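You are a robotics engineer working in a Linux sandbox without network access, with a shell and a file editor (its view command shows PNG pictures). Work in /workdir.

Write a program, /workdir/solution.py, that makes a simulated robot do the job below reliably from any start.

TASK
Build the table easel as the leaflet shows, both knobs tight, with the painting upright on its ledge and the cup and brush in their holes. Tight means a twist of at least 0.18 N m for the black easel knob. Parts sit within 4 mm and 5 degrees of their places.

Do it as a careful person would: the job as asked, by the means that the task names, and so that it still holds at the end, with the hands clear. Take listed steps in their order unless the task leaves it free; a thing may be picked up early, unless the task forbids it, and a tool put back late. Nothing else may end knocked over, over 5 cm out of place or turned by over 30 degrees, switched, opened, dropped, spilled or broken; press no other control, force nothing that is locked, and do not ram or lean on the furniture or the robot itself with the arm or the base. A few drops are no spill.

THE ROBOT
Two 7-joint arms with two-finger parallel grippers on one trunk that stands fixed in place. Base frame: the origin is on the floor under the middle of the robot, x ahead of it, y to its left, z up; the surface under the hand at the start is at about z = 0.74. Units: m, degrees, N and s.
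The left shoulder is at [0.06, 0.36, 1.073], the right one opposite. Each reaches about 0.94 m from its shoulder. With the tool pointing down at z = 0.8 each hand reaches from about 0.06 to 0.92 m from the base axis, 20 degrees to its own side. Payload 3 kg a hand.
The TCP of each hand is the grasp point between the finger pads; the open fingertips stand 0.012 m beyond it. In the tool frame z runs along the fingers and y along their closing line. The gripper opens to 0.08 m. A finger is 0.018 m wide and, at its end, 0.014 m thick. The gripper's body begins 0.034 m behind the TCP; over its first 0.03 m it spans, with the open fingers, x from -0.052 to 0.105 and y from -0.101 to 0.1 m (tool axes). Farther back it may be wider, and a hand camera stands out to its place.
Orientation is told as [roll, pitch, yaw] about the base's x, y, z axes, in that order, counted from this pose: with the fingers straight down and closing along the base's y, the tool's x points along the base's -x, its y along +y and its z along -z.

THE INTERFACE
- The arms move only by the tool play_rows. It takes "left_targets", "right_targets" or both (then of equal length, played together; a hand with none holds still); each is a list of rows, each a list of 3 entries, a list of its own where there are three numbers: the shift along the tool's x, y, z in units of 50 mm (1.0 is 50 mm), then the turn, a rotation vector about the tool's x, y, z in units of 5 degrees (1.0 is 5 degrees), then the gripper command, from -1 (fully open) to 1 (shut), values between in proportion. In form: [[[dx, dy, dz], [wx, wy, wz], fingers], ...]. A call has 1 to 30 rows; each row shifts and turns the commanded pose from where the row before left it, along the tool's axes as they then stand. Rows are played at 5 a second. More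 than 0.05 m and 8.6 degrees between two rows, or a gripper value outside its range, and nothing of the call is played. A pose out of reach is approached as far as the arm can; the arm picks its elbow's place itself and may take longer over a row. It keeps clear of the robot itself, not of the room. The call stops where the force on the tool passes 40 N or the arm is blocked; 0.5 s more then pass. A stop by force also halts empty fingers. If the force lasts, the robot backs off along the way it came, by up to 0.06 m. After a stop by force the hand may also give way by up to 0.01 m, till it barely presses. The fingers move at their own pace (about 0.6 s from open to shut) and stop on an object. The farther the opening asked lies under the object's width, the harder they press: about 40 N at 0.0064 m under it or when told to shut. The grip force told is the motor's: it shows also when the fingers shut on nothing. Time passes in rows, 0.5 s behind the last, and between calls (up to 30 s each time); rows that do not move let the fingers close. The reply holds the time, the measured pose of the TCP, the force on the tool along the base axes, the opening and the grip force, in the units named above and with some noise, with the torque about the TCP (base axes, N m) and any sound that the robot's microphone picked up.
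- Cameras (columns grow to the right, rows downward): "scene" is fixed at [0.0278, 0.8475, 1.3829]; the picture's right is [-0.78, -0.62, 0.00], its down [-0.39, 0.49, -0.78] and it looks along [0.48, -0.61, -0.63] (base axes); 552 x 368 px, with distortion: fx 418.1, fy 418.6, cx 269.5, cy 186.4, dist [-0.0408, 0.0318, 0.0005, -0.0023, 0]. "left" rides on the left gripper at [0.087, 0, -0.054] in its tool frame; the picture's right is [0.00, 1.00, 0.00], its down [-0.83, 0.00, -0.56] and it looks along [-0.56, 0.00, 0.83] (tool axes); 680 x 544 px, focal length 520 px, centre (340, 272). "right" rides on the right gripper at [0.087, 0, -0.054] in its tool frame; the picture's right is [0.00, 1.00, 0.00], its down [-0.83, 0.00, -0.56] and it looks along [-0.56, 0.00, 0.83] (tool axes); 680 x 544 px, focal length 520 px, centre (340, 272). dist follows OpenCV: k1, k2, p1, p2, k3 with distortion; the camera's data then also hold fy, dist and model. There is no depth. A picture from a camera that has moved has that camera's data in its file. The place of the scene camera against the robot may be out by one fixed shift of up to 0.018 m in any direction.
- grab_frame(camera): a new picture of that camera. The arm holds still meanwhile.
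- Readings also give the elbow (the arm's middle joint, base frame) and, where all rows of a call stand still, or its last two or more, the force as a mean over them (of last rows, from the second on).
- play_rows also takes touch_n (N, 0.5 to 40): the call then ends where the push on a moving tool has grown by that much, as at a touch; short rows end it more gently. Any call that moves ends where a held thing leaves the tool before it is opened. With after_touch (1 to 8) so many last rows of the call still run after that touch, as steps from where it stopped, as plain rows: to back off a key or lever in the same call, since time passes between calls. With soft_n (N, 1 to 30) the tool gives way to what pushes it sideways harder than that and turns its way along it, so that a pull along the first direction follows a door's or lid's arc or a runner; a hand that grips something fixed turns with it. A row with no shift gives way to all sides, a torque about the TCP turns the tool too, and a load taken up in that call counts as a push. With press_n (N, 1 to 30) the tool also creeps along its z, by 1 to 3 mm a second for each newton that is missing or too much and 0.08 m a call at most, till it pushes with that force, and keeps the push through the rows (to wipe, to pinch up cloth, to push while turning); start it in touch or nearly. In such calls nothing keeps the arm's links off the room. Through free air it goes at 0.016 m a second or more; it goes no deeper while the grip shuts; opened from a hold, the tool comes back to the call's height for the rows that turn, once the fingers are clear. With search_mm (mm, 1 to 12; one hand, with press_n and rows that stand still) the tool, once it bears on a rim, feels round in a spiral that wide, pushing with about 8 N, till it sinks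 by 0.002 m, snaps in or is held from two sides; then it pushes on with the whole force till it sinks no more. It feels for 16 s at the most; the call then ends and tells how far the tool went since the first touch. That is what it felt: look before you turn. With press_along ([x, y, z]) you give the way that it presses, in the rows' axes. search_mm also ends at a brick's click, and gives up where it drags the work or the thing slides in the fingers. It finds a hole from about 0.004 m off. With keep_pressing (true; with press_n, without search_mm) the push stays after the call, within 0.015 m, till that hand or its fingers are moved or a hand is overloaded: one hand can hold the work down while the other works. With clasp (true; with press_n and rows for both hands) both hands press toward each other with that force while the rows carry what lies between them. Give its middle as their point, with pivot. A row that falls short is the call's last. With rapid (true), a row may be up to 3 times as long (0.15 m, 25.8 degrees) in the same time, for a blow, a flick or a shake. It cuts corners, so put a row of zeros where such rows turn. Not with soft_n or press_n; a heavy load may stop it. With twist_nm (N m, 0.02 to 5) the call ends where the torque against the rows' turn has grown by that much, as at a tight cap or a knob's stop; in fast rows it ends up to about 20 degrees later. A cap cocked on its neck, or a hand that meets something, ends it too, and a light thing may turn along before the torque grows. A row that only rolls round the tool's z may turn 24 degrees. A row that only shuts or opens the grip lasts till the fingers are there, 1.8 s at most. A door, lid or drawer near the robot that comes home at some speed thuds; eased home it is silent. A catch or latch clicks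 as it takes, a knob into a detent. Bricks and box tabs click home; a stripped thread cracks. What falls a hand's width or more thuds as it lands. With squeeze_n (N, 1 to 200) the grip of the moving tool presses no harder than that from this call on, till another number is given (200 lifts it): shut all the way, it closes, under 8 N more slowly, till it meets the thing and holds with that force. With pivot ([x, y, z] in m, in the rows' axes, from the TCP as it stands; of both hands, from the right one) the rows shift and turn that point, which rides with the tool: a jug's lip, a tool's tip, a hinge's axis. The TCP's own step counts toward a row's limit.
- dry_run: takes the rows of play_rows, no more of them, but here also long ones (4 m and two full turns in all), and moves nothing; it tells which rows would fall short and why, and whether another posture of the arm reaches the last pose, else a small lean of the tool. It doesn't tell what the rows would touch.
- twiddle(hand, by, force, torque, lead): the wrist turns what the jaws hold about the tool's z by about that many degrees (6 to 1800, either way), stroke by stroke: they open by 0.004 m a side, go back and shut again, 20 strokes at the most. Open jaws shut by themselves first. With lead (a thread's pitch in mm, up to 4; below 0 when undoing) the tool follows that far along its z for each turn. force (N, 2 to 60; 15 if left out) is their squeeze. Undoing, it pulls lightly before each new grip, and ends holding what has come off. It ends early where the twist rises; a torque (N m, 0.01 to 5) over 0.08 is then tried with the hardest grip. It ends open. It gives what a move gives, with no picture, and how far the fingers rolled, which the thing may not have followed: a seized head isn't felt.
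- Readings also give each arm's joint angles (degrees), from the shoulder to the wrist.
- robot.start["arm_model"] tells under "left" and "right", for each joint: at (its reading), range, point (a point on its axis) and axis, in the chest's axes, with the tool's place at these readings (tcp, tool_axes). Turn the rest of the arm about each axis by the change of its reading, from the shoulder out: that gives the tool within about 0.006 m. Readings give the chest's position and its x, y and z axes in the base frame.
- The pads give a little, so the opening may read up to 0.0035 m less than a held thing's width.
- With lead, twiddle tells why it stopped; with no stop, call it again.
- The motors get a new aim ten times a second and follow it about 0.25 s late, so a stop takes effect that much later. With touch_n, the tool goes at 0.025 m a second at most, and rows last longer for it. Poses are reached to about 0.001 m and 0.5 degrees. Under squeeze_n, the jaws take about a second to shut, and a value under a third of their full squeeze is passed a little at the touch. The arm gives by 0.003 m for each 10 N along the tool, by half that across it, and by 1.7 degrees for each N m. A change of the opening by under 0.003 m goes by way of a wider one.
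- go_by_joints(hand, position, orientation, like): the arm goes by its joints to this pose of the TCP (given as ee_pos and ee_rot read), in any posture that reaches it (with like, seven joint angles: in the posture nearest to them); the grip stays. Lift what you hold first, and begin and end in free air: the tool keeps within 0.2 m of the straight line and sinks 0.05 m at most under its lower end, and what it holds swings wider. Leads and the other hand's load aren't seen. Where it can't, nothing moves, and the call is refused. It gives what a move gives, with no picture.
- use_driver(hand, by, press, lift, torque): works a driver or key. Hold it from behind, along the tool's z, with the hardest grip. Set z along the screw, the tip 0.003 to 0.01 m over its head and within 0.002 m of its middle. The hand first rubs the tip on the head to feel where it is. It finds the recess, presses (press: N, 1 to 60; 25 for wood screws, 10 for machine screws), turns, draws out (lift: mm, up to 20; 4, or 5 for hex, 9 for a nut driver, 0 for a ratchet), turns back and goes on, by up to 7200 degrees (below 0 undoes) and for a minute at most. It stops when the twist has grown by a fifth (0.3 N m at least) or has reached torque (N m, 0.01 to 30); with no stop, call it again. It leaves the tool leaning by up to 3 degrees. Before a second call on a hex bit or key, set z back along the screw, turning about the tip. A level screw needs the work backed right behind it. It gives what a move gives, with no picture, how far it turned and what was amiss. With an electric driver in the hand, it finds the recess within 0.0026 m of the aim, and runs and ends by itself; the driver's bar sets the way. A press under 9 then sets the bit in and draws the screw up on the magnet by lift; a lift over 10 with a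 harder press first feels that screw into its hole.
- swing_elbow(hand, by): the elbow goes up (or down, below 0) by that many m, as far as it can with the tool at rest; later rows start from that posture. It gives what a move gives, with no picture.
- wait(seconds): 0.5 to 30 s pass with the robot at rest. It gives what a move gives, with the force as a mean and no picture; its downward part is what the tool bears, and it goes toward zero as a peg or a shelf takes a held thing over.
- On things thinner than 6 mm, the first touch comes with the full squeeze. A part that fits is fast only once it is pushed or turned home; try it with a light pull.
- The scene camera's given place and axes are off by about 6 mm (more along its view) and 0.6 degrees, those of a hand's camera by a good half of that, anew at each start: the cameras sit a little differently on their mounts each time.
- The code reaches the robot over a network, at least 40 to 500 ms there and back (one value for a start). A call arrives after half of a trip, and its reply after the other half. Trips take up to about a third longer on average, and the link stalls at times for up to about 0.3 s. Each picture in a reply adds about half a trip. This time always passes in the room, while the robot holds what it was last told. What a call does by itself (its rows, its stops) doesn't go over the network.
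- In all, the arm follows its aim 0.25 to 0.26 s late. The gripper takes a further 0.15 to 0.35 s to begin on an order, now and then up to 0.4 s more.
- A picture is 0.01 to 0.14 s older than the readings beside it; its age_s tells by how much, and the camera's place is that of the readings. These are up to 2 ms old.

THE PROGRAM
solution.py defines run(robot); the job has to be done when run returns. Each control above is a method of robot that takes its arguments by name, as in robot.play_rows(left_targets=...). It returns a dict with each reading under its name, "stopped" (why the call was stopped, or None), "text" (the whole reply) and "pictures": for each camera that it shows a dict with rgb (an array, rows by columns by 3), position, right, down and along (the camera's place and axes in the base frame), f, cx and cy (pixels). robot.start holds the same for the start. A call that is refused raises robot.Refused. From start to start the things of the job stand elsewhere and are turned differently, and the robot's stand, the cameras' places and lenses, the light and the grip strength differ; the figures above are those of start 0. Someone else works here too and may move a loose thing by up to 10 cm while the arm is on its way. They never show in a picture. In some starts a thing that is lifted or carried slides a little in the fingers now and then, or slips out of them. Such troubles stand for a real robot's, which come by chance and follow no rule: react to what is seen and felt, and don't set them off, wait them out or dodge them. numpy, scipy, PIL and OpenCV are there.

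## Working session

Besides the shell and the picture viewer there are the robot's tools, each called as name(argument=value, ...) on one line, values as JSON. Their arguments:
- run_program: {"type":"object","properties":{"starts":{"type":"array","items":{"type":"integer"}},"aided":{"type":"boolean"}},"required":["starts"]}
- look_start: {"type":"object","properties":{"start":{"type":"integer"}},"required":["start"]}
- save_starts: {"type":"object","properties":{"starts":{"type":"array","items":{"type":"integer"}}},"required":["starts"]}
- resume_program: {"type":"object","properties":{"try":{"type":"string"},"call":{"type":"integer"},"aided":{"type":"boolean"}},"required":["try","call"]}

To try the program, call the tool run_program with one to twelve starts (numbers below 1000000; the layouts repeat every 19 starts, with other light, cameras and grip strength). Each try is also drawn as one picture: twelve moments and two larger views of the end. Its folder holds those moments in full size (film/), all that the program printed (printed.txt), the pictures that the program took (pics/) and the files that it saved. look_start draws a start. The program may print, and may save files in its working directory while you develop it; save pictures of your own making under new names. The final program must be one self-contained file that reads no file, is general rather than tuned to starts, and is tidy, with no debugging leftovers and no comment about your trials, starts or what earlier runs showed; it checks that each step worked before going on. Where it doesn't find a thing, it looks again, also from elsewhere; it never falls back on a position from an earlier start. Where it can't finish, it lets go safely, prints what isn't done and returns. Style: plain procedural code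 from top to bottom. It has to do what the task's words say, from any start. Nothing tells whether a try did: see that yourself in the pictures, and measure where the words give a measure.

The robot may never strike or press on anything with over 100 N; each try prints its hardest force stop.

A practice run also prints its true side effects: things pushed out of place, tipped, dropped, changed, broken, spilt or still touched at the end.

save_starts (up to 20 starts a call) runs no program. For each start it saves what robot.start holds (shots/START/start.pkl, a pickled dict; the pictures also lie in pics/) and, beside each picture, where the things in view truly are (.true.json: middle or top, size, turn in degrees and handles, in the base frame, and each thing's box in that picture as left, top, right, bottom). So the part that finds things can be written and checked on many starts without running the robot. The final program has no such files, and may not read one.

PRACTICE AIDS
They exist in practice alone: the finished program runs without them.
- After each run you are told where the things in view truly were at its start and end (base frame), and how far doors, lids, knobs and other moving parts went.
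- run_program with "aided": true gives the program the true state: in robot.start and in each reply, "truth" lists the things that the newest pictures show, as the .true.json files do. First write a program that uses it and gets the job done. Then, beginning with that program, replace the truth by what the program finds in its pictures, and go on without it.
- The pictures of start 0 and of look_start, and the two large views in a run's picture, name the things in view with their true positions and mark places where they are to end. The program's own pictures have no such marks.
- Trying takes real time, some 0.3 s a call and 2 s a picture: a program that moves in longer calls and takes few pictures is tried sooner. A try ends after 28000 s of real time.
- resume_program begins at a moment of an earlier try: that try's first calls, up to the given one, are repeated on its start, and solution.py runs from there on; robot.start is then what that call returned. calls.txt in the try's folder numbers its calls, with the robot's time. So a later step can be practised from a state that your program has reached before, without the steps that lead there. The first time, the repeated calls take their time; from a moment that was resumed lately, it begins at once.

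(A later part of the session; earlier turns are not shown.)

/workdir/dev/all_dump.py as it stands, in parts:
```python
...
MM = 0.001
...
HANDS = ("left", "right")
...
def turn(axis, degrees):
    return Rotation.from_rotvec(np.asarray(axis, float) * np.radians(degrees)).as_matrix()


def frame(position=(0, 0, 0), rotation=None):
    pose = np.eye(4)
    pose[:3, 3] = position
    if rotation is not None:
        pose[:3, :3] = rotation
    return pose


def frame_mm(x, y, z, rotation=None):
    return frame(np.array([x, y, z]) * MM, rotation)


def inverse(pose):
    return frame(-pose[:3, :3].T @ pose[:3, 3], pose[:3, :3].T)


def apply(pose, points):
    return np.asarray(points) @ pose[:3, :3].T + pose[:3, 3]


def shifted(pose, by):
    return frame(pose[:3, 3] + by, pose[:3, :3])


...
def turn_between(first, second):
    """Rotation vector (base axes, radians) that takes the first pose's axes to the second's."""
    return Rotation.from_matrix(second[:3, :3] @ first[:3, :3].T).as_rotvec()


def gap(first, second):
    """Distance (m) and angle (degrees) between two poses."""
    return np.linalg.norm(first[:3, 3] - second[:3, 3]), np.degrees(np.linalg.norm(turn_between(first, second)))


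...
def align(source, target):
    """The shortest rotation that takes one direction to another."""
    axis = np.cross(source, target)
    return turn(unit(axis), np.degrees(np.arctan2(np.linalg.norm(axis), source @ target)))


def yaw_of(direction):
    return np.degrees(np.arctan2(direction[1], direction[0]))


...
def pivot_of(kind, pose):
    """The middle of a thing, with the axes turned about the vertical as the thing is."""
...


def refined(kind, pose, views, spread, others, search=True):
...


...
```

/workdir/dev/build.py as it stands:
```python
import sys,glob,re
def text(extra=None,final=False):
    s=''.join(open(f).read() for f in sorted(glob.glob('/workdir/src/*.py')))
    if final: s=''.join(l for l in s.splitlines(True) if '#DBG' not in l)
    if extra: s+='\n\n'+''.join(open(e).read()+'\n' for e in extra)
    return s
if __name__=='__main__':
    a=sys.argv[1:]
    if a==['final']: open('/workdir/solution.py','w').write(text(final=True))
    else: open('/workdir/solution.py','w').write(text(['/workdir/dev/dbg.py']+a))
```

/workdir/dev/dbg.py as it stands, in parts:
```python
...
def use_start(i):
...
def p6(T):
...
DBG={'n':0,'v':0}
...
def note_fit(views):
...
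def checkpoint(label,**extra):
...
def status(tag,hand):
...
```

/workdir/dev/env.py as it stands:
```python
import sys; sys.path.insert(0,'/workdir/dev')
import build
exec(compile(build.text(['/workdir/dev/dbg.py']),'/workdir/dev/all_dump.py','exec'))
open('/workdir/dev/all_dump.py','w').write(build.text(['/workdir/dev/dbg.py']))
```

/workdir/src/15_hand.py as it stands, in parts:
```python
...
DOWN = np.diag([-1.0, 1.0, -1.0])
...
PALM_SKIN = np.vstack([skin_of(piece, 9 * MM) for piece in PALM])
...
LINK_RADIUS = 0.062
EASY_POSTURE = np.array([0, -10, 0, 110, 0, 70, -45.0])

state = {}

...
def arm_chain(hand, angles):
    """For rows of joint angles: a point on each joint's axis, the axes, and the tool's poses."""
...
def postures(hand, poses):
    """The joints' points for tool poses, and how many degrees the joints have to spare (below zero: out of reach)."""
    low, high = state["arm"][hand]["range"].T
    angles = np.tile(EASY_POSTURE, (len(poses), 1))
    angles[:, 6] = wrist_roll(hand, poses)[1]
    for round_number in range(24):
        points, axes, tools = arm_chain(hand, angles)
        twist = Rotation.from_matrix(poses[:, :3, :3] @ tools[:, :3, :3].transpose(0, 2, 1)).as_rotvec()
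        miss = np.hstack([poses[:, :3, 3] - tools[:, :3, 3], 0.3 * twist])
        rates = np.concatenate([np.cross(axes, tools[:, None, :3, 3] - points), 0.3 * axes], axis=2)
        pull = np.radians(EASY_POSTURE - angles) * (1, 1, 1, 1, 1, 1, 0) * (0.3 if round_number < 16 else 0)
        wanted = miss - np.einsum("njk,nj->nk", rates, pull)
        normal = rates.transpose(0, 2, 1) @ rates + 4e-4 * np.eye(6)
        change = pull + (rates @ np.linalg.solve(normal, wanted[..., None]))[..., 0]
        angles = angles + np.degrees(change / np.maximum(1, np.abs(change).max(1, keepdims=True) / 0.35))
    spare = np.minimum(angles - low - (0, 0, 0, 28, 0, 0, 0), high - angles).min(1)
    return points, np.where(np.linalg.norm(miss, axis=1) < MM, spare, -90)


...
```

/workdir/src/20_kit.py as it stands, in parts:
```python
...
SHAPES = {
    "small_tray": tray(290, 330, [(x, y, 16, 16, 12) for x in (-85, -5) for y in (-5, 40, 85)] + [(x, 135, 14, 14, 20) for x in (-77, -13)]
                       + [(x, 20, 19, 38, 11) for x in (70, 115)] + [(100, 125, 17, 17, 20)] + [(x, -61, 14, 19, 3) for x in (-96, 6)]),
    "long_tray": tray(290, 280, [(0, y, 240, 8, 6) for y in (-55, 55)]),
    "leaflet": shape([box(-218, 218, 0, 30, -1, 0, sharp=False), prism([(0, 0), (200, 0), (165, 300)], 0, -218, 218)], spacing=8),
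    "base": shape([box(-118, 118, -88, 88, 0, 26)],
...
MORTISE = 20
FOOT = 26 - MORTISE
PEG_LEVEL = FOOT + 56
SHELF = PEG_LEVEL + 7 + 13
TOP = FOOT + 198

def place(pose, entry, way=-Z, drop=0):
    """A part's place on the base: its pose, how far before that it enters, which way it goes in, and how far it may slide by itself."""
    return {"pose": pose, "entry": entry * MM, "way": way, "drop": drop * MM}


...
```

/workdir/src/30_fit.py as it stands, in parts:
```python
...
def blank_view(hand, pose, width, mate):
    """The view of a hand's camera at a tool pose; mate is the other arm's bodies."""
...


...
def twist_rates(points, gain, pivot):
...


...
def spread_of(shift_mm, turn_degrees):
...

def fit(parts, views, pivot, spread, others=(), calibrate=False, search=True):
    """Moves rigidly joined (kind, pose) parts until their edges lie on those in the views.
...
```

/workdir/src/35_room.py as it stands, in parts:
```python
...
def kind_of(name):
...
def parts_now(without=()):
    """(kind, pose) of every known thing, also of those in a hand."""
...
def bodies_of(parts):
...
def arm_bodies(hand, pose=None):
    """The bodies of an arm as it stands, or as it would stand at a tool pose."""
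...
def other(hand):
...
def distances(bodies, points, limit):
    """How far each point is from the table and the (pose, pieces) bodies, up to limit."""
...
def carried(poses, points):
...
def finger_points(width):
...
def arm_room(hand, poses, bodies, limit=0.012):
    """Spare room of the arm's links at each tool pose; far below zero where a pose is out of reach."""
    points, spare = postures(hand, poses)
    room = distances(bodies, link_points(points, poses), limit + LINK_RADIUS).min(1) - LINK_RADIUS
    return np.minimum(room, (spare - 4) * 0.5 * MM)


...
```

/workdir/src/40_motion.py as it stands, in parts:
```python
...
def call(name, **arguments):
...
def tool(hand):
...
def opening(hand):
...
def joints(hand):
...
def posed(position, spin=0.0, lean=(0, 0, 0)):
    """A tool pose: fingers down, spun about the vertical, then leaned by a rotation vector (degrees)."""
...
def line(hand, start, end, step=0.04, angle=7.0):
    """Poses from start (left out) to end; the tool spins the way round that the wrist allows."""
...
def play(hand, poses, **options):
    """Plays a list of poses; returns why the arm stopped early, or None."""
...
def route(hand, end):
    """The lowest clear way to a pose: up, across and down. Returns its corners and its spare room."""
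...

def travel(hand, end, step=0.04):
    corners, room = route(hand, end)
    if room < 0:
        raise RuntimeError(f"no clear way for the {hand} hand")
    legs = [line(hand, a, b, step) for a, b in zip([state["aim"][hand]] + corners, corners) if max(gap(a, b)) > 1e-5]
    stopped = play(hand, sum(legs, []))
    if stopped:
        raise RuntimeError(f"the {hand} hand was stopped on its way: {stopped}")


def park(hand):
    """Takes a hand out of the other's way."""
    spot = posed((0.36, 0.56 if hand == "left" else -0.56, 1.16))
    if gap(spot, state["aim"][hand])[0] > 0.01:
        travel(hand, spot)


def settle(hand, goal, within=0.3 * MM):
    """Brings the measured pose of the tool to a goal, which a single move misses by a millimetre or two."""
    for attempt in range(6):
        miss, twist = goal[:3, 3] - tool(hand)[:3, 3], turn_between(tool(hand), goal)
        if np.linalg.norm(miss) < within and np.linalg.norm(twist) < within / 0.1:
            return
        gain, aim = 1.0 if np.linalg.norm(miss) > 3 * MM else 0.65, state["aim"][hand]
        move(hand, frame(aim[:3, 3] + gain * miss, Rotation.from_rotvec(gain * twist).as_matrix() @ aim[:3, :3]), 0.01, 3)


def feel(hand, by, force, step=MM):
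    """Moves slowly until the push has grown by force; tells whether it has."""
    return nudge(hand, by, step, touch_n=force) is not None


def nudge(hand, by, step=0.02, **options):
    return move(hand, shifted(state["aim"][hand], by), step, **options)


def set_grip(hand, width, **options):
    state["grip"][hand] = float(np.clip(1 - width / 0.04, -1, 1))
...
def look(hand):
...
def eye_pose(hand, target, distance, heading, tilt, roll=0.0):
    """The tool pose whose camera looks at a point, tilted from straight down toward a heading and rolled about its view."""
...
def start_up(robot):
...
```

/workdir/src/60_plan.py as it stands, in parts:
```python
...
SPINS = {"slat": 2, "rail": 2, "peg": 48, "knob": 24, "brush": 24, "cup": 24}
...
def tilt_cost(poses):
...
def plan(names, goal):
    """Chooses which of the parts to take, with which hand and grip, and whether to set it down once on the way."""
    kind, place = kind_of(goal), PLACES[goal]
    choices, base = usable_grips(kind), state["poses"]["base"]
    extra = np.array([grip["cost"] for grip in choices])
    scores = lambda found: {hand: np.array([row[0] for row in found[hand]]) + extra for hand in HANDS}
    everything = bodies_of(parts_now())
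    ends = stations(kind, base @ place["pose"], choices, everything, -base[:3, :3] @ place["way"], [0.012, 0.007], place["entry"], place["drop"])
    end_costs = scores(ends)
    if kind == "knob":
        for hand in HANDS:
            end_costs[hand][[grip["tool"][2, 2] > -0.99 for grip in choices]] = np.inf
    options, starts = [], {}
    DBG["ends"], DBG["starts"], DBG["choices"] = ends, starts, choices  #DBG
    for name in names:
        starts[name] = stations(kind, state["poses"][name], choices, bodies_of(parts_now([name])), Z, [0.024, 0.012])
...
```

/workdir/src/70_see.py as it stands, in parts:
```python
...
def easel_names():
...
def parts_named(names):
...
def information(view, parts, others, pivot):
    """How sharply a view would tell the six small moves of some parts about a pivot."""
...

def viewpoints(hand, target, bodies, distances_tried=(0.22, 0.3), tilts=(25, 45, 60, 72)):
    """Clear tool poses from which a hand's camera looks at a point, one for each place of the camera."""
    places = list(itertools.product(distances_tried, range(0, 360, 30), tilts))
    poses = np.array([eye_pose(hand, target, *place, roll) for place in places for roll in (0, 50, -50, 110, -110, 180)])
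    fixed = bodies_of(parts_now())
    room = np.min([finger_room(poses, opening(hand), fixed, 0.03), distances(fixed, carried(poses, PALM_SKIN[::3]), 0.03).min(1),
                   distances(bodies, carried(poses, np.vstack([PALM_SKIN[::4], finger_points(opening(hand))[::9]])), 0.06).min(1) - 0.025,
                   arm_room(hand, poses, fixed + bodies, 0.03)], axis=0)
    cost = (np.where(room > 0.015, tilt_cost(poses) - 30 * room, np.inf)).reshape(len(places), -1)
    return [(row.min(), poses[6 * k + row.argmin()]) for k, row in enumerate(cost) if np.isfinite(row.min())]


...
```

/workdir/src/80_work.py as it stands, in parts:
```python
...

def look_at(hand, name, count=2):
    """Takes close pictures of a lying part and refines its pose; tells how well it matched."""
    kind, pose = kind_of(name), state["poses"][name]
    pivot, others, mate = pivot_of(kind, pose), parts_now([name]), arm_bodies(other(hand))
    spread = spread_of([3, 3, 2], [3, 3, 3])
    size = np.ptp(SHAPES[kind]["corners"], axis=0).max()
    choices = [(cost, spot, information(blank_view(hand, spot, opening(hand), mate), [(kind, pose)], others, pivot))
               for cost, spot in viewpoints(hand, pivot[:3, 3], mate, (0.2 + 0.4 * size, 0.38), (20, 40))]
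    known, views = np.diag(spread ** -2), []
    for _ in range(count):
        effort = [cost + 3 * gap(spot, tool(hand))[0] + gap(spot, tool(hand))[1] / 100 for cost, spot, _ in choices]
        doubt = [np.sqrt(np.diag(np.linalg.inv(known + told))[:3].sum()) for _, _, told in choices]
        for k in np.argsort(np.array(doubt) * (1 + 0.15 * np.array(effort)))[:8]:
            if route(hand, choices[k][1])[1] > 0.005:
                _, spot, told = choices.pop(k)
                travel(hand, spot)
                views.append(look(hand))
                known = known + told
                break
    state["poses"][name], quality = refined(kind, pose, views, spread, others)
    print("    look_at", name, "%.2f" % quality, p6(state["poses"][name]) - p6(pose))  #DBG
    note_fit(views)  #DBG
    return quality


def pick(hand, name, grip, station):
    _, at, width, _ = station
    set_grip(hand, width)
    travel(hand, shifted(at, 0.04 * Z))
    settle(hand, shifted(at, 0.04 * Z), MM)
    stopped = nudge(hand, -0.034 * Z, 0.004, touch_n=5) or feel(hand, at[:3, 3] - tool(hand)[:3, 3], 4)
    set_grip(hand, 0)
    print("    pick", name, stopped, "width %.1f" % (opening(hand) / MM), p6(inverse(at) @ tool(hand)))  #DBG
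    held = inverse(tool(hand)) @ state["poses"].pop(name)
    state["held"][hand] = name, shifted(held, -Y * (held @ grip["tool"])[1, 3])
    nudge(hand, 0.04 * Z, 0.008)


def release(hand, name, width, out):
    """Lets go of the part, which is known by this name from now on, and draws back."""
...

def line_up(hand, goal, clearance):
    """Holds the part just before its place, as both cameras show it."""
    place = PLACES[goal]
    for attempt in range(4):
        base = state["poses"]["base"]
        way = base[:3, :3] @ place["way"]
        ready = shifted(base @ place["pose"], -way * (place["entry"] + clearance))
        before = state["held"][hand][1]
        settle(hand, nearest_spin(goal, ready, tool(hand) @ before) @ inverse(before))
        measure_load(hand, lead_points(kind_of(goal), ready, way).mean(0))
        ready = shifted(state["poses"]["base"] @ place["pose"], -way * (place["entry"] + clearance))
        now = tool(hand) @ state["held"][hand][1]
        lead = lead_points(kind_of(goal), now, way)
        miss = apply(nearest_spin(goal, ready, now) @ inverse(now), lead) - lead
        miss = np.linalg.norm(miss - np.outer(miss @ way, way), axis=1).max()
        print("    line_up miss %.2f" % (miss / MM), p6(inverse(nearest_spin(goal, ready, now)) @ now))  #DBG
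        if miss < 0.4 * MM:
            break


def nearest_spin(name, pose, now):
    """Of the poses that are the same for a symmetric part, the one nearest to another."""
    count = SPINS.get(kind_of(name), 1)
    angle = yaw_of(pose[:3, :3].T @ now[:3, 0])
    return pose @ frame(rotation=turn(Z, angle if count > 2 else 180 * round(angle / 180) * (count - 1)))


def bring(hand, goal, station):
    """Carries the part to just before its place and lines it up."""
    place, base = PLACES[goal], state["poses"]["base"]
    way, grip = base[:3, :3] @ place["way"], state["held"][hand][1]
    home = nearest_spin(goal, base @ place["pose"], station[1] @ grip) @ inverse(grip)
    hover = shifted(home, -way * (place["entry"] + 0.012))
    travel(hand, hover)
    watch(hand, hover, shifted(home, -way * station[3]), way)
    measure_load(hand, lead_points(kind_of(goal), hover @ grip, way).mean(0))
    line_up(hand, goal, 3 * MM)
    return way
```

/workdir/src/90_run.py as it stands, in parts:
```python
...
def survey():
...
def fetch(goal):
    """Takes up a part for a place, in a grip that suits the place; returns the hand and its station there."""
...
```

resume_program(try="013_start2", call=127)

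```text
start 2: the program ran to its end; ended at 267 s after 20 calls; force stops 0; side effects: easel post0 is still touched; picture: runs/014_start2/film.png
truly, at the start (base frame, m): easel base middle [0.452, 0.136, 0.753], turned -5.0 degrees; easel upright middle [0.428, 0.552, 0.762], turned 9.0 degrees; easel brace middle [0.455, -0.23, 0.77], turned -90.0 degrees; red ledge peg middle [0.374, -0.074, 0.753], turned 0.0 degrees; easel upright middle [0.428, 0.5, 0.762], turned 9.0 degrees; easel brace middle [0.455, -0.275, 0.77], turned -90.0 degrees; red ledge peg middle [0.374, -0.156, 0.753], turned -180.0 degrees; easel ledge middle [0.425, 0.423, 0.769], turned -180.0 degrees; easel slat middle [0.43, -0.115, 0.765], turned -90.0 degrees; easel slat middle [0.475, -0.115, 0.765], turned -90.0 degrees; easel slat middle [0.52, -0.115, 0.765], turned -90.0 degrees; easel top rail middle [0.343, 0.335, 0.757], turned 167.0 degrees; flower painting middle [0.57, -0.115, 0.821], turned -90.0 degrees; teal dipper middle [0.596, -0.335, 0.757], turned -106.0 degrees; purple brush middle [0.56, -0.26, 0.823], turned -90.0 degrees; black easel knob middle [0.487, -0.003, 0.75], turned 11.0 degrees
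truly, at the end (base frame, m): easel base middle [0.452, 0.136, 0.753], turned -5.0 degrees; easel upright middle [0.369, 0.166, 0.862], turned -6.0 degrees; easel brace middle [0.455, -0.23, 0.77], turned -90.0 degrees; red ledge peg middle [0.374, -0.074, 0.753], turned 0.0 degrees; easel upright middle [0.428, 0.5, 0.762], turned -8.0 degrees; easel brace middle [0.455, -0.275, 0.77], turned -90.0 degrees; red ledge peg middle [0.374, -0.156, 0.753], turned -180.0 degrees; easel ledge middle [0.425, 0.423, 0.769], turned -180.0 degrees; easel slat middle [0.43, -0.115, 0.765], turned -90.0 degrees; easel slat middle [0.475, -0.115, 0.765], turned -90.0 degrees; easel slat middle [0.52, -0.115, 0.765], turned -90.0 degrees; easel top rail middle [0.343, 0.335, 0.757], turned 167.0 degrees; flower painting middle [0.57, -0.115, 0.821], turned -90.0 degrees; teal dipper middle [0.596, -0.335, 0.757], turned -106.0 degrees; purple brush middle [0.56, -0.26, 0.823], turned -90.0 degrees; black easel knob middle [0.487, -0.003, 0.75], turned 11.0 degrees
    grip tool [-77.51  24.05 180.61 179.95  55.19  -0.45] load [-85.36  23.93   5.83   0.25   0.05  -0.46] F [-0.18 -0.22  0.1 ] T [-0.02  0.05  0.01] w23.8  []
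    side tool [-77.83  26.33 181.31 178.55  55.09  -1.54] load [-85.42  23.76   6.54  -0.55  -0.04  -0.41] F [ 1.21 -3.3  -0.1 ] T [-0.5  -0.03  0.05] w23.8  []
    side tool [ -77.93   23.1   181.81 -179.95   55.09   -0.35] load [-85.47  23.16   7.02   0.31  -0.05  -0.44] F [ 0.61 -0.04  0.  ] T [-0.01 -0.05  0.01] w23.8  []
    side tool [ -77.55   20.13  181.51 -178.95   55.19    0.45] load [-85.4   21.92   6.74   0.88   0.05  -0.46] F [ 0.08  2.42 -0.7 ] T [ 0.34  0.01 -0.01] w23.8  []
    side tool [-77.79  22.71 181.31 179.85  55.19  -0.55] load [-85.64  22.43   6.53   0.19   0.05  -0.48] F [ 0.45 -0.56  0.3 ] T [-0.06 -0.01 -0.02] w23.8  []
    pull tool [-78.13  23.08 183.11 179.75  55.09  -0.65] load [-85.68  22.62   8.32   0.14  -0.05  -0.5 ] F [ 0.02 -0.2  -0.  ] T [-0.11 -0.04  0.02] w23.8  []
    pull tool [-77.28  23.66 183.91 179.55  55.19  -0.75] load [-85.14  22.85   9.14   0.02   0.05  -0.43] F [-0.74 -0.67 -1.  ] T [-0.17  0.03  0.04] w23.8  []
    pull tool [-77.33  23.05 184.61 179.65  55.19  -0.65] load [-85.18  22.41   9.83   0.08   0.05  -0.41] F [-0.01 -1.01  0.4 ] T [-0.12  0.01  0.03] w23.8  []
    pull tool [-78.1   22.68 187.01 179.95  55.09  -0.45] load [-85.65  22.56  12.22   0.25  -0.05  -0.46] F [ 0.53 -0.35  0.9 ] T [-0.02 -0.07 -0.02] w23.8  []
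    pull tool [-77.63  23.02 188.41 179.85  55.19  -0.55] load [-85.49  22.73  13.63   0.19   0.05  -0.48] F [0.49 0.15 0.2 ] T [-0.1  -0.01  0.04] w23.8  []
```

```bash
cd /workdir/dev && export OMP_NUM_THREADS=1 OPENBLAS_NUM_THREADS=1 && python3 - <<'E'
def sub(f,a,b,n=1):
    s=open(f).read(); assert a in s,(f,a); open(f,'w').write(s.replace(a,b) if n==0 else s.replace(a,b,n))
sub('/workdir/src/15_hand.py','''    """The joints' points for tool poses, and how many degrees the joints have to spare (below zero: out of reach)."""''','''    """For tool poses: the joints' points, how many degrees the joints have to spare (below zero: out of reach), and their angles."""''')
sub('/workdir/src/15_hand.py','< MM, spare, -90)','< MM, spare, -90), angles')
sub('/workdir/src/35_room.py','points, spare = postures(hand, poses)','points, spare, _ = postures(hand, poses)')
E
cat > t_q.py <<'E'
from env import *
use_start(2)
thr=float(sys.argv[1])
for run in sys.argv[2:]:
    n=0
    for l in open('../runs/%s/log.txt'%run):
        if l[0]!=' ': n=l.split()[0]; continue
        m=re.match(r'\s+(\w+) \[(.*?)\] (\[.*?\]) .* q(\[.*\])',l); h=m[1]
        T=frame(np.array(m[2].split(),float)/1000,Rotation.from_euler('xyz',eval(m[3]),degrees=True).as_matrix()@DOWN); q=np.array(eval(m[4]))
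        pts,sp,a=postures(h,T[None]); el=arm_chain(h,q[None])[0][0][3]
        if np.abs(a[0]-q).max()>thr: print(n,h[0],(T[:3,3]*1000).round(),eval(m[3]),q.round(),a[0].round(),sp.round(),'elbow',(el*100).round(),(pts[0,3]*100).round())
E
python3 t_q.py 25 010_start2 011_start2 | awk '!s[$2 substr($3,1,3)]++' | cut -c1-220
```

```text
Traceback (most recent call last):
  File "/workdir/dev/t_q.py", line 8, in <module>
    m=re.match(r'\s+(\w+) \[(.*?)\] (\[.*?\]) .* q(\[.*\])',l); h=m[1]
      ^^
NameError: name 're' is not defined. Did you forget to import 're'?
```

```bash
cd /workdir/dev && export OMP_NUM_THREADS=1 OPENBLAS_NUM_THREADS=1 && sed -i '1s/import sys;/import sys,re,glob,time;/' env.py && python3 t_q.py 20 010_start2 011_start2 | awk '!s[$2 substr($3,1,3)]++' | cut -c1-220
```

```text
4 l [ 379.  202. 1227.] [-0.3, 34.4, 175.9] [  47.  -57.  -10.  151.  -32.   59. -134.] [  16.  -58.   12.  153.   -2.   52. -157.] [21.] elbow [ -8.  53. 131.] [-16.  40. 131.]
12 r [ 383.  -65. 1228.] [0.2, 34.3, -158.9] [  57.  -40.   -8.  142.  -28.   49. -139.] [  23.  -42.   19.  144.    2.   44. -161.] [30.] elbow [ -1. -48. 137.] [ -9. -40. 136.]
38 l [556. 136. 960.] [-6.6, -11.0, -131.4] [ -11.   14.   34.  118.    0.   59. -109.] [  11.   12.   11.  118.    7.   60. -114.] [56.] elbow [ 21.  34. 136.] [ 20.  32. 136.]
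39 l [568. 137. 928.] [0.1, -10.9, -180.0] [ -13.   20.   37.  117.   -9.   57. -150.] [  12.   17.   11.  117.    1.   56. -158.] [51.] elbow [ 24.  35. 135.] [ 22.  31. 135.]
44 l [403. 659. 927.] [-29.7, 5.1, -20.3] [-46.  12.   1. 123.   8.  74. -68.] [-25.  13. -20. 123.  12.  75. -71.] [51.] elbow [ 17.  46. 136.] [ 18.  45. 136.]
53 l [388. 192. 956.] [-19.5, -55.8, -162.0] [ -18.   19.   39.  122.    6.   99. -149.] [   9.   15.   11.  121.   11.  101. -155.] [53.] elbow [ 23.  36. 135.] [ 22.  32. 136.]
54 l [379. 165. 956.] [0.1, -60.2, 174.5] [ -17.   21.   42.  120.    7.  100. -158.] [  11.   17.   12.  120.   13.  102. -165.] [44.] elbow [ 24.  36. 134.] [ 22.  31. 135.]
56 r [264. 181. 959.] [30.6, 39.0, -121.3] [ 87.  10. -11. 130. -75.  40. -91.] [ -27.  -42.  102.  136.  -14.   14. -129.] [38.] elbow [  8. -23. 137.] [-10. -19. 130.]
93 r [399. -27. 858.] [52.0, -20.8, 47.6] [ 140.  -45. -113.  141.   26.   32.  -59.] [ 10.  19.  19. 136.  66.  55. -83.] [38.] elbow [ 30. -46. 127.] [ 23. -30. 135.]
95 r [631.  12. 985.] [0.0, -28.0, 150.2] [ 164.  -66. -105.   74.  -35.   88. -100.] [  16.   39.   16.   75.   14.   82. -125.] [41.] elbow [ 37. -37. 118.] [ 31. -27. 127.]
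98 r [583. -42. 952.] [0.0, -27.9, 150.1] [147. -76. -94.  95. -48.  86. -92.] [  12.   28.   15.   98.   17.   72. -131.] [64.] elbow [ 36. -46. 115.] [ 27. -29. 131.]
```

```bash
cd /workdir
python3 - <<'E'
def sub(f,a,b,n=1):
    s=open(f).read(); assert a in s,(f,a); open(f,'w').write(s.replace(a,b) if n==0 else s.replace(a,b,n))
def cut(f,a,b,new):
    s=open(f).read(); i=s.index(a); j=s.index(b,i) if b else len(s); open(f,'w').write(s[:i]+new+s[j:])
f='src/15_hand.py'
sub(f,'''    spare = np.minimum(angles - low - (0, 0, 0, 28, 0, 0, 0), high - angles).min(1)
''','''    spare = np.minimum(angles - np.maximum(low, COMFORT[0]), np.minimum(high, COMFORT[1]) - angles).min(1)
''')
sub(f,'EASY_POSTURE = np.array([0, -10, 0, 110, 0, 70, -45.0])\n','EASY_POSTURE = np.array([0, -10, 0, 110, 0, 70, -45.0])\nCOMFORT = [(-110, -75, -70, 34, -100, 0, -360), (110, 100, 70, 170, 100, 180, 360)]\n')
f='src/40_motion.py'
cut(f,'def travel(','def nudge(','''def travel(hand, end, step=0.04):
    corners, room = route(hand, end)
    if room < 0:
        raise RuntimeError(f"no clear way for the {hand} hand")
    legs = [line(hand, a, b, step) for a, b in zip([state["aim"][hand]] + corners, corners) if max(gap(a, b)) > 1e-5]
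    stopped = play(hand, sum(legs, []))
    if stopped or gap(tool(hand), end)[0] > 0.012:
        raise RuntimeError(f"the {hand} hand did not arrive: {stopped or 'out of reach'}")


def park(hand):
    """Takes a hand out of the other's way, and its arm back to the posture that the plans count on."""
    spot = posed((0.38, 0.55 if hand == "left" else -0.55, 1.16))
    if gap(spot, state["aim"][hand])[0] > 0.01:
        travel(hand, spot)
    easy = postures(hand, spot[None])[2][0]
    if np.abs(joints(hand) - easy).max() > 35:
        call("go_by_joints", hand=hand, position=spot[:3, 3].tolist(), orientation=[0.0, 0.0, 0.0], like=easy.tolist())
        state["aim"][hand] = spot


def settle(hand, goal, within=0.5 * MM):
    """Brings the measured pose of the tool to a goal, which a single move misses by a millimetre or two."""
    for _ in range(4):
        miss, twist = goal[:3, 3] - tool(hand)[:3, 3], turn_between(tool(hand), goal)
        if np.linalg.norm(miss) < within and np.linalg.norm(twist) < within / 0.1:
            return
        gain, aim = 1.0 if np.linalg.norm(miss) + 0.1 * np.linalg.norm(twist) > 3 * MM else 0.55, state["aim"][hand]
        move(hand, frame(aim[:3, 3] + gain * miss, Rotation.from_rotvec(gain * twist).as_matrix() @ aim[:3, :3]), 0.006, 2)


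def feel(hand, by, force, step=0.7 * MM):
    """Moves slowly until the push has grown by force; tells whether it has."""
    return nudge(hand, by, step, touch_n=force) is not None


''')
f='src/20_kit.py'
cut(f,'def place(',None,'''def place(pose, entry, on=(), way=-Z, drop=0):
    """A part's place on the base: its pose, how far before that it enters, the uprights that guide it,
    which way it goes in, and how far it may slide by itself."""
    return {"pose": pose, "entry": entry * MM, "on": ["upright " + side for side in on], "way": way, "drop": drop * MM}


# The leaflet's steps, in their order.
PLACES = {
    "upright left": place(frame_mm(-85, 22, FOOT), MORTISE),
    "upright right": place(frame_mm(85, 22, FOOT, turn(Z, 180)), MORTISE),
    "brace left": place(frame_mm(-85, 34, 26), 14),
    "brace right": place(frame_mm(85, 34, 26), 14),
    "peg left": place(frame_mm(-95, 22, PEG_LEVEL, turn(Y, 90)), 20, ["left"], X),
    "peg right": place(frame_mm(95, 22, PEG_LEVEL, turn(Y, -90)), 20, ["right"], -X),
    "ledge placed": place(frame_mm(0, 22, SHELF - 13), TOP - SHELF + 13, HANDS, drop=42),
    "slat low": place(frame_mm(0, 22, SHELF), TOP - SHELF, HANDS, drop=42),
    "slat middle": place(frame_mm(0, 22, SHELF + 39), TOP - SHELF - 39, HANDS, drop=54),
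    "slat high": place(frame_mm(0, 22, SHELF + 78), TOP - SHELF - 78, HANDS, drop=12),
    "rail placed": place(frame_mm(0, 22, TOP), 19, HANDS),
    "knob left": place(frame_mm(-87.75, 22, TOP + 12), 7, ["left"]),
    "knob right": place(frame_mm(87.75, 22, TOP + 12), 7, ["right"]),
    "painting placed": place(frame_mm(0, -14, SHELF), 9),
    "brush placed": place(frame_mm(-95, -62, 6), 20),
    "cup placed": place(frame_mm(80, -58, 16), 10),
}
''')
sub('src/60_plan.py','place["entry"], place["drop"])','place["entry"] + 0.02 * (kind == "ledge"), place["drop"])')
f='src/70_see.py'
cut(f,'def viewpoints(',None,'''def viewpoints(hand, target, mate, ranges, tilts):
    """Clear tool poses from which a hand's camera looks at a point, as (cost, pose), one for each place of the camera."""
    places = list(itertools.product(ranges, range(0, 360, 24), tilts))
    poses = np.array([eye_pose(hand, target, *place, roll) for place in places for roll in (0, 50, -50, 110, -110, 180)])
    fixed, skin = bodies_of(parts_now()), np.vstack([PALM_SKIN[::4], finger_points(opening(hand))[::5]])
    room = np.min([distances(fixed, carried(poses, skin), 0.04).min(1) - 0.01, distances(mate, carried(poses, skin), 0.06).min(1) - 0.03,
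                   arm_room(hand, poses, fixed + mate, 0.03)], axis=0)
    cost = np.where(room > 0.012, tilt_cost(poses) + 30 * (0.03 - room), np.inf).reshape(len(places), -1)
    return [(row.min(), poses[6 * k + row.argmin()]) for k, row in enumerate(cost) if np.isfinite(row.min())]


def survey_point(hand, spots, told_by, known, rates, enough, most):
    """Takes pictures from the most telling of the spots, until the doubt about what rates measure is small enough."""
    mate = arm_bodies(other(hand))
    spots = [(cost, spot, told_by(blank_view(hand, spot, opening(hand), mate))) for cost, spot in spots]
    doubt = lambda told: np.sqrt(np.einsum("ij,jk,ik->i", rates, np.linalg.inv(told), rates).max())
    views = []
    while spots and len(views) < most and (not views or doubt(known) > enough):
        effort = [1 + 0.12 * cost + 0.4 * gap(spot, tool(hand))[0] + gap(spot, tool(hand))[1] / 800 for cost, spot, _ in spots]
        volume = [np.linalg.det(known + told) ** -0.1 * doubt(known + told) ** 0.5 for _, _, told in spots]
        _, spot, told = spots.pop(np.argmin(np.multiply(effort, volume)))
        if route(hand, spot)[1] > 0.005:
            travel(hand, spot)
            views.append(look(hand))
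            known = known + told
            print("    view", views[-1]["id"], len(spots), "doubt %.2f" % (doubt(known) / MM))  #DBG
    if not views:
        raise RuntimeError(f"the {hand} hand finds no place to look from")
    return views


def corner_rates(corners, pivot, way):
    """How points move across a way with the six small moves about a pivot; along the way counts for less."""
    return np.vstack([twist_rates(corners, np.tile(axis * (1 - 0.6 * abs(axis @ way)), (len(corners), 1)), pivot) for axis in align(Z, -way).T])


def look_at(hand, name):
    """Takes close pictures of a lying part and refines its pose; tells how well it matched."""
    kind, pose = kind_of(name), state["poses"][name]
    pivot, others, spread = pivot_of(kind, pose), parts_now([name]), spread_of([3, 3, 2], 3)
    size = np.ptp(SHAPES[kind]["corners"], axis=0).max()
    spots = viewpoints(hand, pivot[:3, 3], arm_bodies(other(hand)), (0.2 + 0.4 * size, 0.38), (20, 40))
    views = survey_point(hand, spots, lambda view: information(view, [(kind, pose)], others, pivot), np.diag(spread ** -2),
                         corner_rates(apply(pose, SHAPES[kind]["corners"]), pivot, -Z), 0.0, 2)
    state["poses"][name], quality = refined(kind, pose, views, spread, others)
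    print("    look_at", name, "%.2f" % quality, p6(inverse(pivot) @ state["poses"][name] @ inverse(pose) @ pivot))  #DBG
    note_fit(views)  #DBG
    return quality


def lead_points(kind, pose, way):
    """The corners of a part that go in first."""
    corners = apply(pose, SHAPES[kind]["corners"])
    return corners[corners @ way > (corners @ way).max() - 3 * MM]


def easel_views(hand, name, pose, way, enough, mate=()):
    """Pictures that show a part against the easel; each camera's place is set right by the easel."""
    part, easel, rest = [(kind_of(name), pose)], parts_named(set(easel_names()) - {name}), parts_now(easel_names() + [name])
    lead = lead_points(*part[0], way)
    pivot = frame(lead.mean(0))

    def told_by(view):
        of_part = information(view, part, easel + rest, pivot)
        of_easel = information(view, easel, part + rest, pivot) + np.diag(spread_of(1.5, 0.4) ** -2)
        return of_part - of_part @ np.linalg.solve(of_part + of_easel, of_part)

    spots = viewpoints(hand, pivot[:3, 3], arm_bodies(other(hand)) + list(mate), (0.24, 0.32, 0.43), (30, 48, 62, 74))
    views = survey_point(hand, spots, told_by, np.diag(spread_of(3, 2) ** -2), corner_rates(lead, pivot, way), enough, 3)
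    anchor(views, pivot, name)
    return views


def anchor(views, pivot, name):
    """Follows the easel if it has been shifted, then sets each view's camera right by it."""
    names = [known for known in easel_names() if known != name]
    rest, middle = parts_now(names), frame(apply(state["poses"]["base"], SHAPES["base"]["middle"]))
    move, quality, _ = fit(parts_named(names), views, middle, spread_of([3, 3, 0.01], [0.01, 0.01, 1.5]), rest)
    state["poses"].update({known: move @ state["poses"][known] for known in names})
    for view in views:
        slip, share, _ = fit(parts_named(names), [view], pivot, spread_of(1.5, 0.4), rest)
        view["given"] = inverse(slip) @ view["given"]
        print("    anchor", view["id"], "%.2f %.2f" % (quality, share), p6(inverse(middle) @ move @ middle)[[0, 1, 5]], p6(inverse(pivot) @ slip @ pivot))  #DBG
    return quality


def refit(name, views, spread):
    """Refines the pose of a part of the easel; tells how well it matched."""
    pose = state["poses"][name]
    move, quality, _ = fit([(kind_of(name), pose)], views, pose, spread, parts_now([name]))
    state["poses"][name] = move @ pose
    print("    refit", name, "%.2f" % quality, p6(inverse(state["poses"]["base"] @ PLACES[name]["pose"]) @ move @ pose))  #DBG
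    return quality


def measure_load(hand, goal, home):
    """Measures with the other hand's camera how the part sits in this one, and how its guides stand."""
    name, grip = state["held"][hand]
    pose, way = tool(hand) @ grip, state["poses"]["base"][:3, :3] @ PLACES[goal]["way"]
    views = easel_views(other(hand), name, pose, way, 0.3 * MM, arm_bodies(hand, home))
    for guide in PLACES[goal]["on"]:
        refit(guide, views, spread_of([0.5, 0.5, 0.3], [0.5, 0.5, 1.5]))
    move, quality, doubt = fit([(kind_of(name), pose)], views, tool(hand), spread_of([3, 1.5, 3], [1, 3, 1.5]), parts_now([name]))
    state["held"][hand] = name, inverse(tool(hand)) @ move @ pose
    print("    load", name, "%.2f" % quality, p6(inverse(tool(hand)) @ move @ tool(hand)), np.r_[doubt[:3] / MM, np.degrees(doubt[3:])])  #DBG
    note_fit(views)  #DBG
    return quality
''')
f='src/80_work.py'
cut(f,'def look_at(','def pick(','')
cut(f,'def line_up(',None,'''def nearest_spin(name, pose, now):
    """Of the poses that are the same for a symmetric part, the one nearest to another."""
    count = SPINS.get(kind_of(name), 1)
    angle = yaw_of(pose[:3, :3].T @ now[:3, 0])
    return pose @ frame(rotation=turn(Z, angle if count > 2 else 180 * round(angle / 180) * (count - 1)))


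def gate_of(goal):
    """The pose at which a part enters its place, as the uprights that guide it stand, and the way in."""
    place, base = PLACES[goal], state["poses"]["base"]
    gate = shifted(place["pose"], -place["way"] * place["entry"])
    moves = [state["poses"][guide] @ inverse(PLACES[guide]["pose"]) for guide in place["on"]] or [base]
    if len(moves) == 1:
        return moves[0] @ gate, moves[0][:3, :3] @ place["way"]
    ends = [apply(move, gate[:3, 3] + side * 85 * MM * X) for move, side in zip(moves, (-1, 1))]
    return frame(np.mean(ends, axis=0), turn(Z, yaw_of(ends[1] - ends[0]))), -Z


def load_pose(hand):
    return tool(hand) @ state["held"][hand][1]


def hold_at(hand, pose, within=0.5 * MM):
    """Brings the part in a hand to a pose close by."""
    name, grip = state["held"][hand]
    settle(hand, nearest_spin(name, pose, load_pose(hand)) @ inverse(grip), within)


def bring(hand, goal, station):
    """Carries the part to just before its place and measures how it sits in the hand."""
    grip, (gate, way) = state["held"][hand][1], gate_of(goal)
    gate = nearest_spin(goal, gate, station[1] @ grip) @ inverse(grip)
    travel(hand, shifted(gate, -way * (0.012 + 0.019 * (kind_of(goal) == "ledge"))))
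    measure_load(hand, goal, shifted(gate, way * (PLACES[goal]["entry"] - station[3])))


HOPS = np.array([(0, 0), (0, 0), (0.8, 0), (-0.8, 0), (0, 0.8), (0, -0.8)]) * MM


def enter(hand, goal):
    """Feels the part into its place, with small hops where it lands on the rim; tells whether it went in."""
    gate, way = gate_of(goal)
    across = state["poses"]["base"][:3, :3] @ align(-Z, PLACES[goal]["way"])[:, :2]
    for hop in HOPS:
        hold_at(hand, shifted(gate, across @ hop - way * 2.5 * MM))
        feel(hand, way * 7 * MM, 2.5)
        status("hop %s" % (hop / MM), hand)  #DBG
        if (load_pose(hand)[:3, 3] - gate[:3, 3]) @ way > 2.5 * MM:
            return True
        nudge(hand, -way * 3 * MM, 2 * MM)
    return False


def slide_home(hand, goal, short):
    """Slides the entered part on, to its place or to short of it; returns how far it still has to go."""
    gate, way = gate_of(goal)
    left = lambda: PLACES[goal]["entry"] - (load_pose(hand)[:3, 3] - gate[:3, 3]) @ way
    if left() > short + 5 * MM:
        nudge(hand, way * (left() - short - 4 * MM), 2.5 * MM, touch_n=5)
        status("slide", hand)  #DBG
    feel(hand, way * (left() - short + 3 * MM * (short == 0)), 4)
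    status("home", hand)  #DBG
    return left()


def fit_part(hand, goal, station):
    bring(hand, goal, station)
    checkpoint("brought " + goal, hand=hand, station=station)  #DBG
    if not enter(hand, goal):
        raise RuntimeError("the " + kind_of(goal) + " does not go in")
    slide_home(hand, goal, station[3])
    way = gate_of(goal)[1]
    release(hand, goal, station[2], -way * (PLACES[goal]["entry"] - station[3] + 0.03))
    state["poses"][goal] = shifted(state["poses"][goal], way * station[3])
    views = easel_views(other(hand), goal, state["poses"][goal], way, 0.8 * MM)
    refit(goal, views, spread_of(1.5, 1.5))
    note_fit(views)  #DBG
''')
E
cat > dev/x_a.py <<'E'
def run(robot):
    start_up(robot)
    survey(); checkpoint('survey')
    for goal in list(PLACES)[:6]:
        hand,station=fetch(goal); fit_part(hand,goal,station); checkpoint('done '+goal)
E
python3 dev/build.py dev/x_a.py
```

```text
(no output)
```

run_program(starts=[2])

```text
start 2: the program crashed; ended at 132 s after 52 calls; force stops 0; side effects: none; picture: runs/015_start2/film.png
truly, at the start (base frame, m): easel base middle [0.452, 0.136, 0.753], turned -5.0 degrees; easel upright middle [0.428, 0.552, 0.762], turned 9.0 degrees; easel brace middle [0.455, -0.23, 0.77], turned -90.0 degrees; red ledge peg middle [0.374, -0.074, 0.753], turned 0.0 degrees; easel upright middle [0.428, 0.5, 0.762], turned 9.0 degrees; easel brace middle [0.455, -0.275, 0.77], turned -90.0 degrees; red ledge peg middle [0.374, -0.156, 0.753], turned -180.0 degrees; easel ledge middle [0.425, 0.423, 0.769], turned -180.0 degrees; easel slat middle [0.43, -0.115, 0.765], turned -90.0 degrees; easel slat middle [0.475, -0.115, 0.765], turned -90.0 degrees; easel slat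 middle [0.52, -0.115, 0.765], turned -90.0 degrees; easel top rail middle [0.343, 0.335, 0.757], turned 167.0 degrees; flower painting middle [0.57, -0.115, 0.821], turned -90.0 degrees; teal dipper middle [0.596, -0.335, 0.757], turned -106.0 degrees; purple brush middle [0.56, -0.26, 0.823], turned -90.0 degrees; black easel knob middle [0.487, -0.003, 0.75], turned 11.0 degrees
truly, at the end (base frame, m): easel base middle [0.452, 0.136, 0.753], turned -5.0 degrees; easel upright middle [0.439, 0.552, 0.762], turned 53.0 degrees; easel brace middle [0.455, -0.23, 0.77], turned -90.0 degrees; red ledge peg middle [0.374, -0.074, 0.753], turned 0.0 degrees; easel upright middle [0.428, 0.5, 0.762], turned 9.0 degrees; easel brace middle [0.455, -0.275, 0.77], turned -90.0 degrees; red ledge peg middle [0.374, -0.156, 0.753], turned -180.0 degrees; easel ledge middle [0.425, 0.423, 0.769], turned -180.0 degrees; easel slat middle [0.43, -0.115, 0.765], turned -90.0 degrees; easel slat middle [0.475, -0.115, 0.765], turned -90.0 degrees; easel slat middle [0.52, -0.115, 0.765], turned -90.0 degrees; easel top rail middle [0.343, 0.335, 0.757], turned 167.0 degrees; flower painting middle [0.57, -0.115, 0.821], turned -90.0 degrees; teal dipper middle [0.596, -0.335, 0.757], turned -106.0 degrees; purple brush middle [0.56, -0.26, 0.823], turned -90.0 degrees; black easel knob middle [0.487, -0.003, 0.75], turned 11.0 degrees
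    mounts [-0.72 -3.38 -5.68 -0.04 -0.03  0.13] [ 0.29  1.66  0.67  0.27  0.   -0.13] [451.35 137.55 740.72  -0.01   0.03  -5.29]
    leaflet 0.45 [ 674.34  141.58  744.7    -1.36   -0.07 -104.78]
    painting 0.49 [ 570.09 -113.38  746.62   -0.11   -0.05  -89.57]
    mounts [-1.07 -2.03 -5.66  0.19  0.17  0.2 ] [ 2.01  5.7   0.71  0.68  0.03 -0.04] [452.27 135.93 740.72  -0.05   0.13  -5.31]
== call 40 survey t=103 cpu=17
    view 17 48 doubt 0.87
    view 18 47 doubt 0.24
    look_at upright 2 0.98 [-0.17 -0.48  0.71 -0.92  0.3  -0.08]
  plan 2.2 upright 2 left [  8.   0. 178. 180.  60.   0.]  drop 0
    pick upright 2 False width 23.6 [-0.51  0.79 -0.06 -0.   -0.19 -0.11]
Traceback (most recent call last):
  File "solution.py", line 1508, in run
    hand,station=fetch(goal); fit_part(hand,goal,station); checkpoint('done '+goal)
                              ~~~~~~~~^^^^^^^^^^^^^^^^^^^
  File "solution.py", line 1347, in fit_part
    bring(hand, goal, station)
    ~~~~~^^^^^^^^^^^^^^^^^^^^^
  File "solution.py", line 1313, in bring
    travel(hand, shifted(gate, -way * (0.012 + 0.019 * (kind_of(goal) == "ledge"))))
    ~~~~~~^^^^^^^^^^^^^^^^^^^^^^^^^^^^^^^^^^^^^^^^^^^^^^^^^^^^^^^^^^^^^^^^^^^^^^^^^^
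  File "solution.py", line 748, in travel
    raise RuntimeError(f"the {hand} hand did not arrive: {stopped or 'out of reach'}")
RuntimeError: the left hand did not arrive: stopped in row 7 (left hand): the held thing left the tool; the commanded pose is now the measured one
```

```bash
cd /workdir; cat runs/015_start2/printed.txt | grep -v anchor | cut -c1-200 | head -70
```

```text
    mounts [-0.72 -3.38 -5.68 -0.04 -0.03  0.13] [ 0.29  1.66  0.67  0.27  0.   -0.13] [451.35 137.55 740.72  -0.01   0.03  -5.29]
    leaflet 0.45 [ 674.34  141.58  744.7    -1.36   -0.07 -104.78]
    painting 0.49 [ 570.09 -113.38  746.62   -0.11   -0.05  -89.57]
    mounts [-1.07 -2.03 -5.66  0.19  0.17  0.2 ] [ 2.01  5.7   0.71  0.68  0.03 -0.04] [452.27 135.93 740.72  -0.05   0.13  -5.31]
== call 40 survey t=103 cpu=17
    view 17 48 doubt 0.87
    view 18 47 doubt 0.24
    look_at upright 2 0.98 [-0.17 -0.48  0.71 -0.92  0.3  -0.08]
  plan 2.2 upright 2 left [  8.   0. 178. 180.  60.   0.]  drop 0
    pick upright 2 False width 23.6 [-0.51  0.79 -0.06 -0.   -0.19 -0.11]
Traceback (most recent call last):
  File "solution.py", line 1508, in run
    hand,station=fetch(goal); fit_part(hand,goal,station); checkpoint('done '+goal)
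                              ~~~~~~~~^^^^^^^^^^^^^^^^^^^
  File "solution.py", line 1347, in fit_part
    bring(hand, goal, station)
    ~~~~~^^^^^^^^^^^^^^^^^^^^^
  File "solution.py", line 1313, in bring
    travel(hand, shifted(gate, -way * (0.012 + 0.019 * (kind_of(goal) == "ledge"))))
    ~~~~~~^^^^^^^^^^^^^^^^^^^^^^^^^^^^^^^^^^^^^^^^^^^^^^^^^^^^^^^^^^^^^^^^^^^^^^^^^^
  File "solution.py", line 748, in travel
    raise RuntimeError(f"the {hand} hand did not arrive: {stopped or 'out of reach'}")
RuntimeError: the left hand did not arrive: stopped in row 7 (left hand): the held thing left the tool; the commanded pose is now the measured one
```

```bash
cd /workdir && tail -12 runs/015_start2/log.txt | cut -c1-220; tail -26 runs/015_start2/texts.txt | grep -v right_ | cut -c1-200; ls runs/015_start2/film
```

```text
47 play_rows {'left_targets': 1} -> None
    left [498.4 551.8 809.8] [-0.4, 30.0, -0.2] F[0.1, -0.1, 0.6] T[0.02, 0.01, 0.01] w36.0 g0 q[-19.7, 28.4, -0.7, 119.1, -10.8, 61.4, -12.9]
48 play_rows {'left_targets': 9, 'touch_n': 5} -> None
    left [497.3 550.7 775.9] [-0.4, 30.0, -0.2] F[0.4, 0.0, 0.9] T[-0.01, 0.04, 0.01] w36.0 g0 q[-19.6, 32.6, -0.9, 118.5, -11.1, 57.8, -12.2]
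49 play_rows {'left_targets': 9, 'touch_n': 4} -> None
    left [498.6 552.9 770.1] [-0.4, 30.0, -0.2] F[-0.6, -0.7, -0.1] T[0.01, -0.01, -0.01] w36.0 g0 q[-19.7, 33.6, -1.0, 117.9, -11.1, 57.5, -12.3]
50 play_rows {'left_targets': 1} -> None
    left [498.7 552.9 770.1] [-0.4, 29.9, -0.2] F[-0.4, -1.0, 0.5] T[0.0, -0.07, 0.0] w23.6 g27 q[-19.7, 33.6, -1.0, 117.9, -11.1, 57.4, -12.3]
51 play_rows {'left_targets': 6} -> None
    left [499.1 552.  809.5] [-0.7, 30.2, -0.5] F[0.4, -1.2, -0.1] T[-0.01, -0.06, 0.01] w23.6 g27 q[-19.6, 28.6, -0.8, 118.8, -10.5, 61.7, -13.3]
52 play_rows {'left_targets': 30} -> stopped in row 7 (left hand): the held thing left the tool; the commanded pose is now the measured one
    left [495.7 540.3 957.4] [-3.7, 30.1, -7.1] F[0.2, -0.2, 0.5] T[0.03, -0.04, 0.01] w0.0 g21 q[-18.8, 12.1, 0.0, 118.3, -9.4, 78.8, -20.7]
left joints allow a turn about the tool's z of: [230.0, -180.0]
chest position: [0.0001, -0.0, 1.0729]
chest axes: [[1.0, 0.0, 0.0], [0.0, 1.0, 0.0], [0.0, 0.0, 1.0]]
## 52
clock: 131.5
left_ee_pos: [0.4957, 0.5403, 0.9574]
left_ee_rot: [-3.7, 30.1, -7.1]
left_wrist_force: [0.2, -0.2, 0.5]
left_wrist_torque: [0.03, -0.04, 0.01]
left_grip_width: 0.0
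left_gripper_force: 21.4
left_joint angles: [-18.8, 12.1, 0.0, 118.3, -9.4, 78.8, -20.7]
left_elbow: [0.1973, 0.4062, 1.3634]
left joints allow a turn about the tool's z of: [190.0, -140.0]
chest position: [0.0002, -0.0004, 1.0729]
chest axes: [[1.0, -0.0001, -0.0001], [0.0001, 1.0, 0.0004], [0.0001, -0.0004, 1.0]]
stopped in row 7 (left hand): the held thing left the tool; the commanded pose is now the measured one
00_0s.png
01_12s.png
02_17s.png
03_34s.png
04_52s.png
05_65s.png
06_71s.png
07_84s.png
08_90s.png
09_110s.png
10_121s.png
11_132s.png
```

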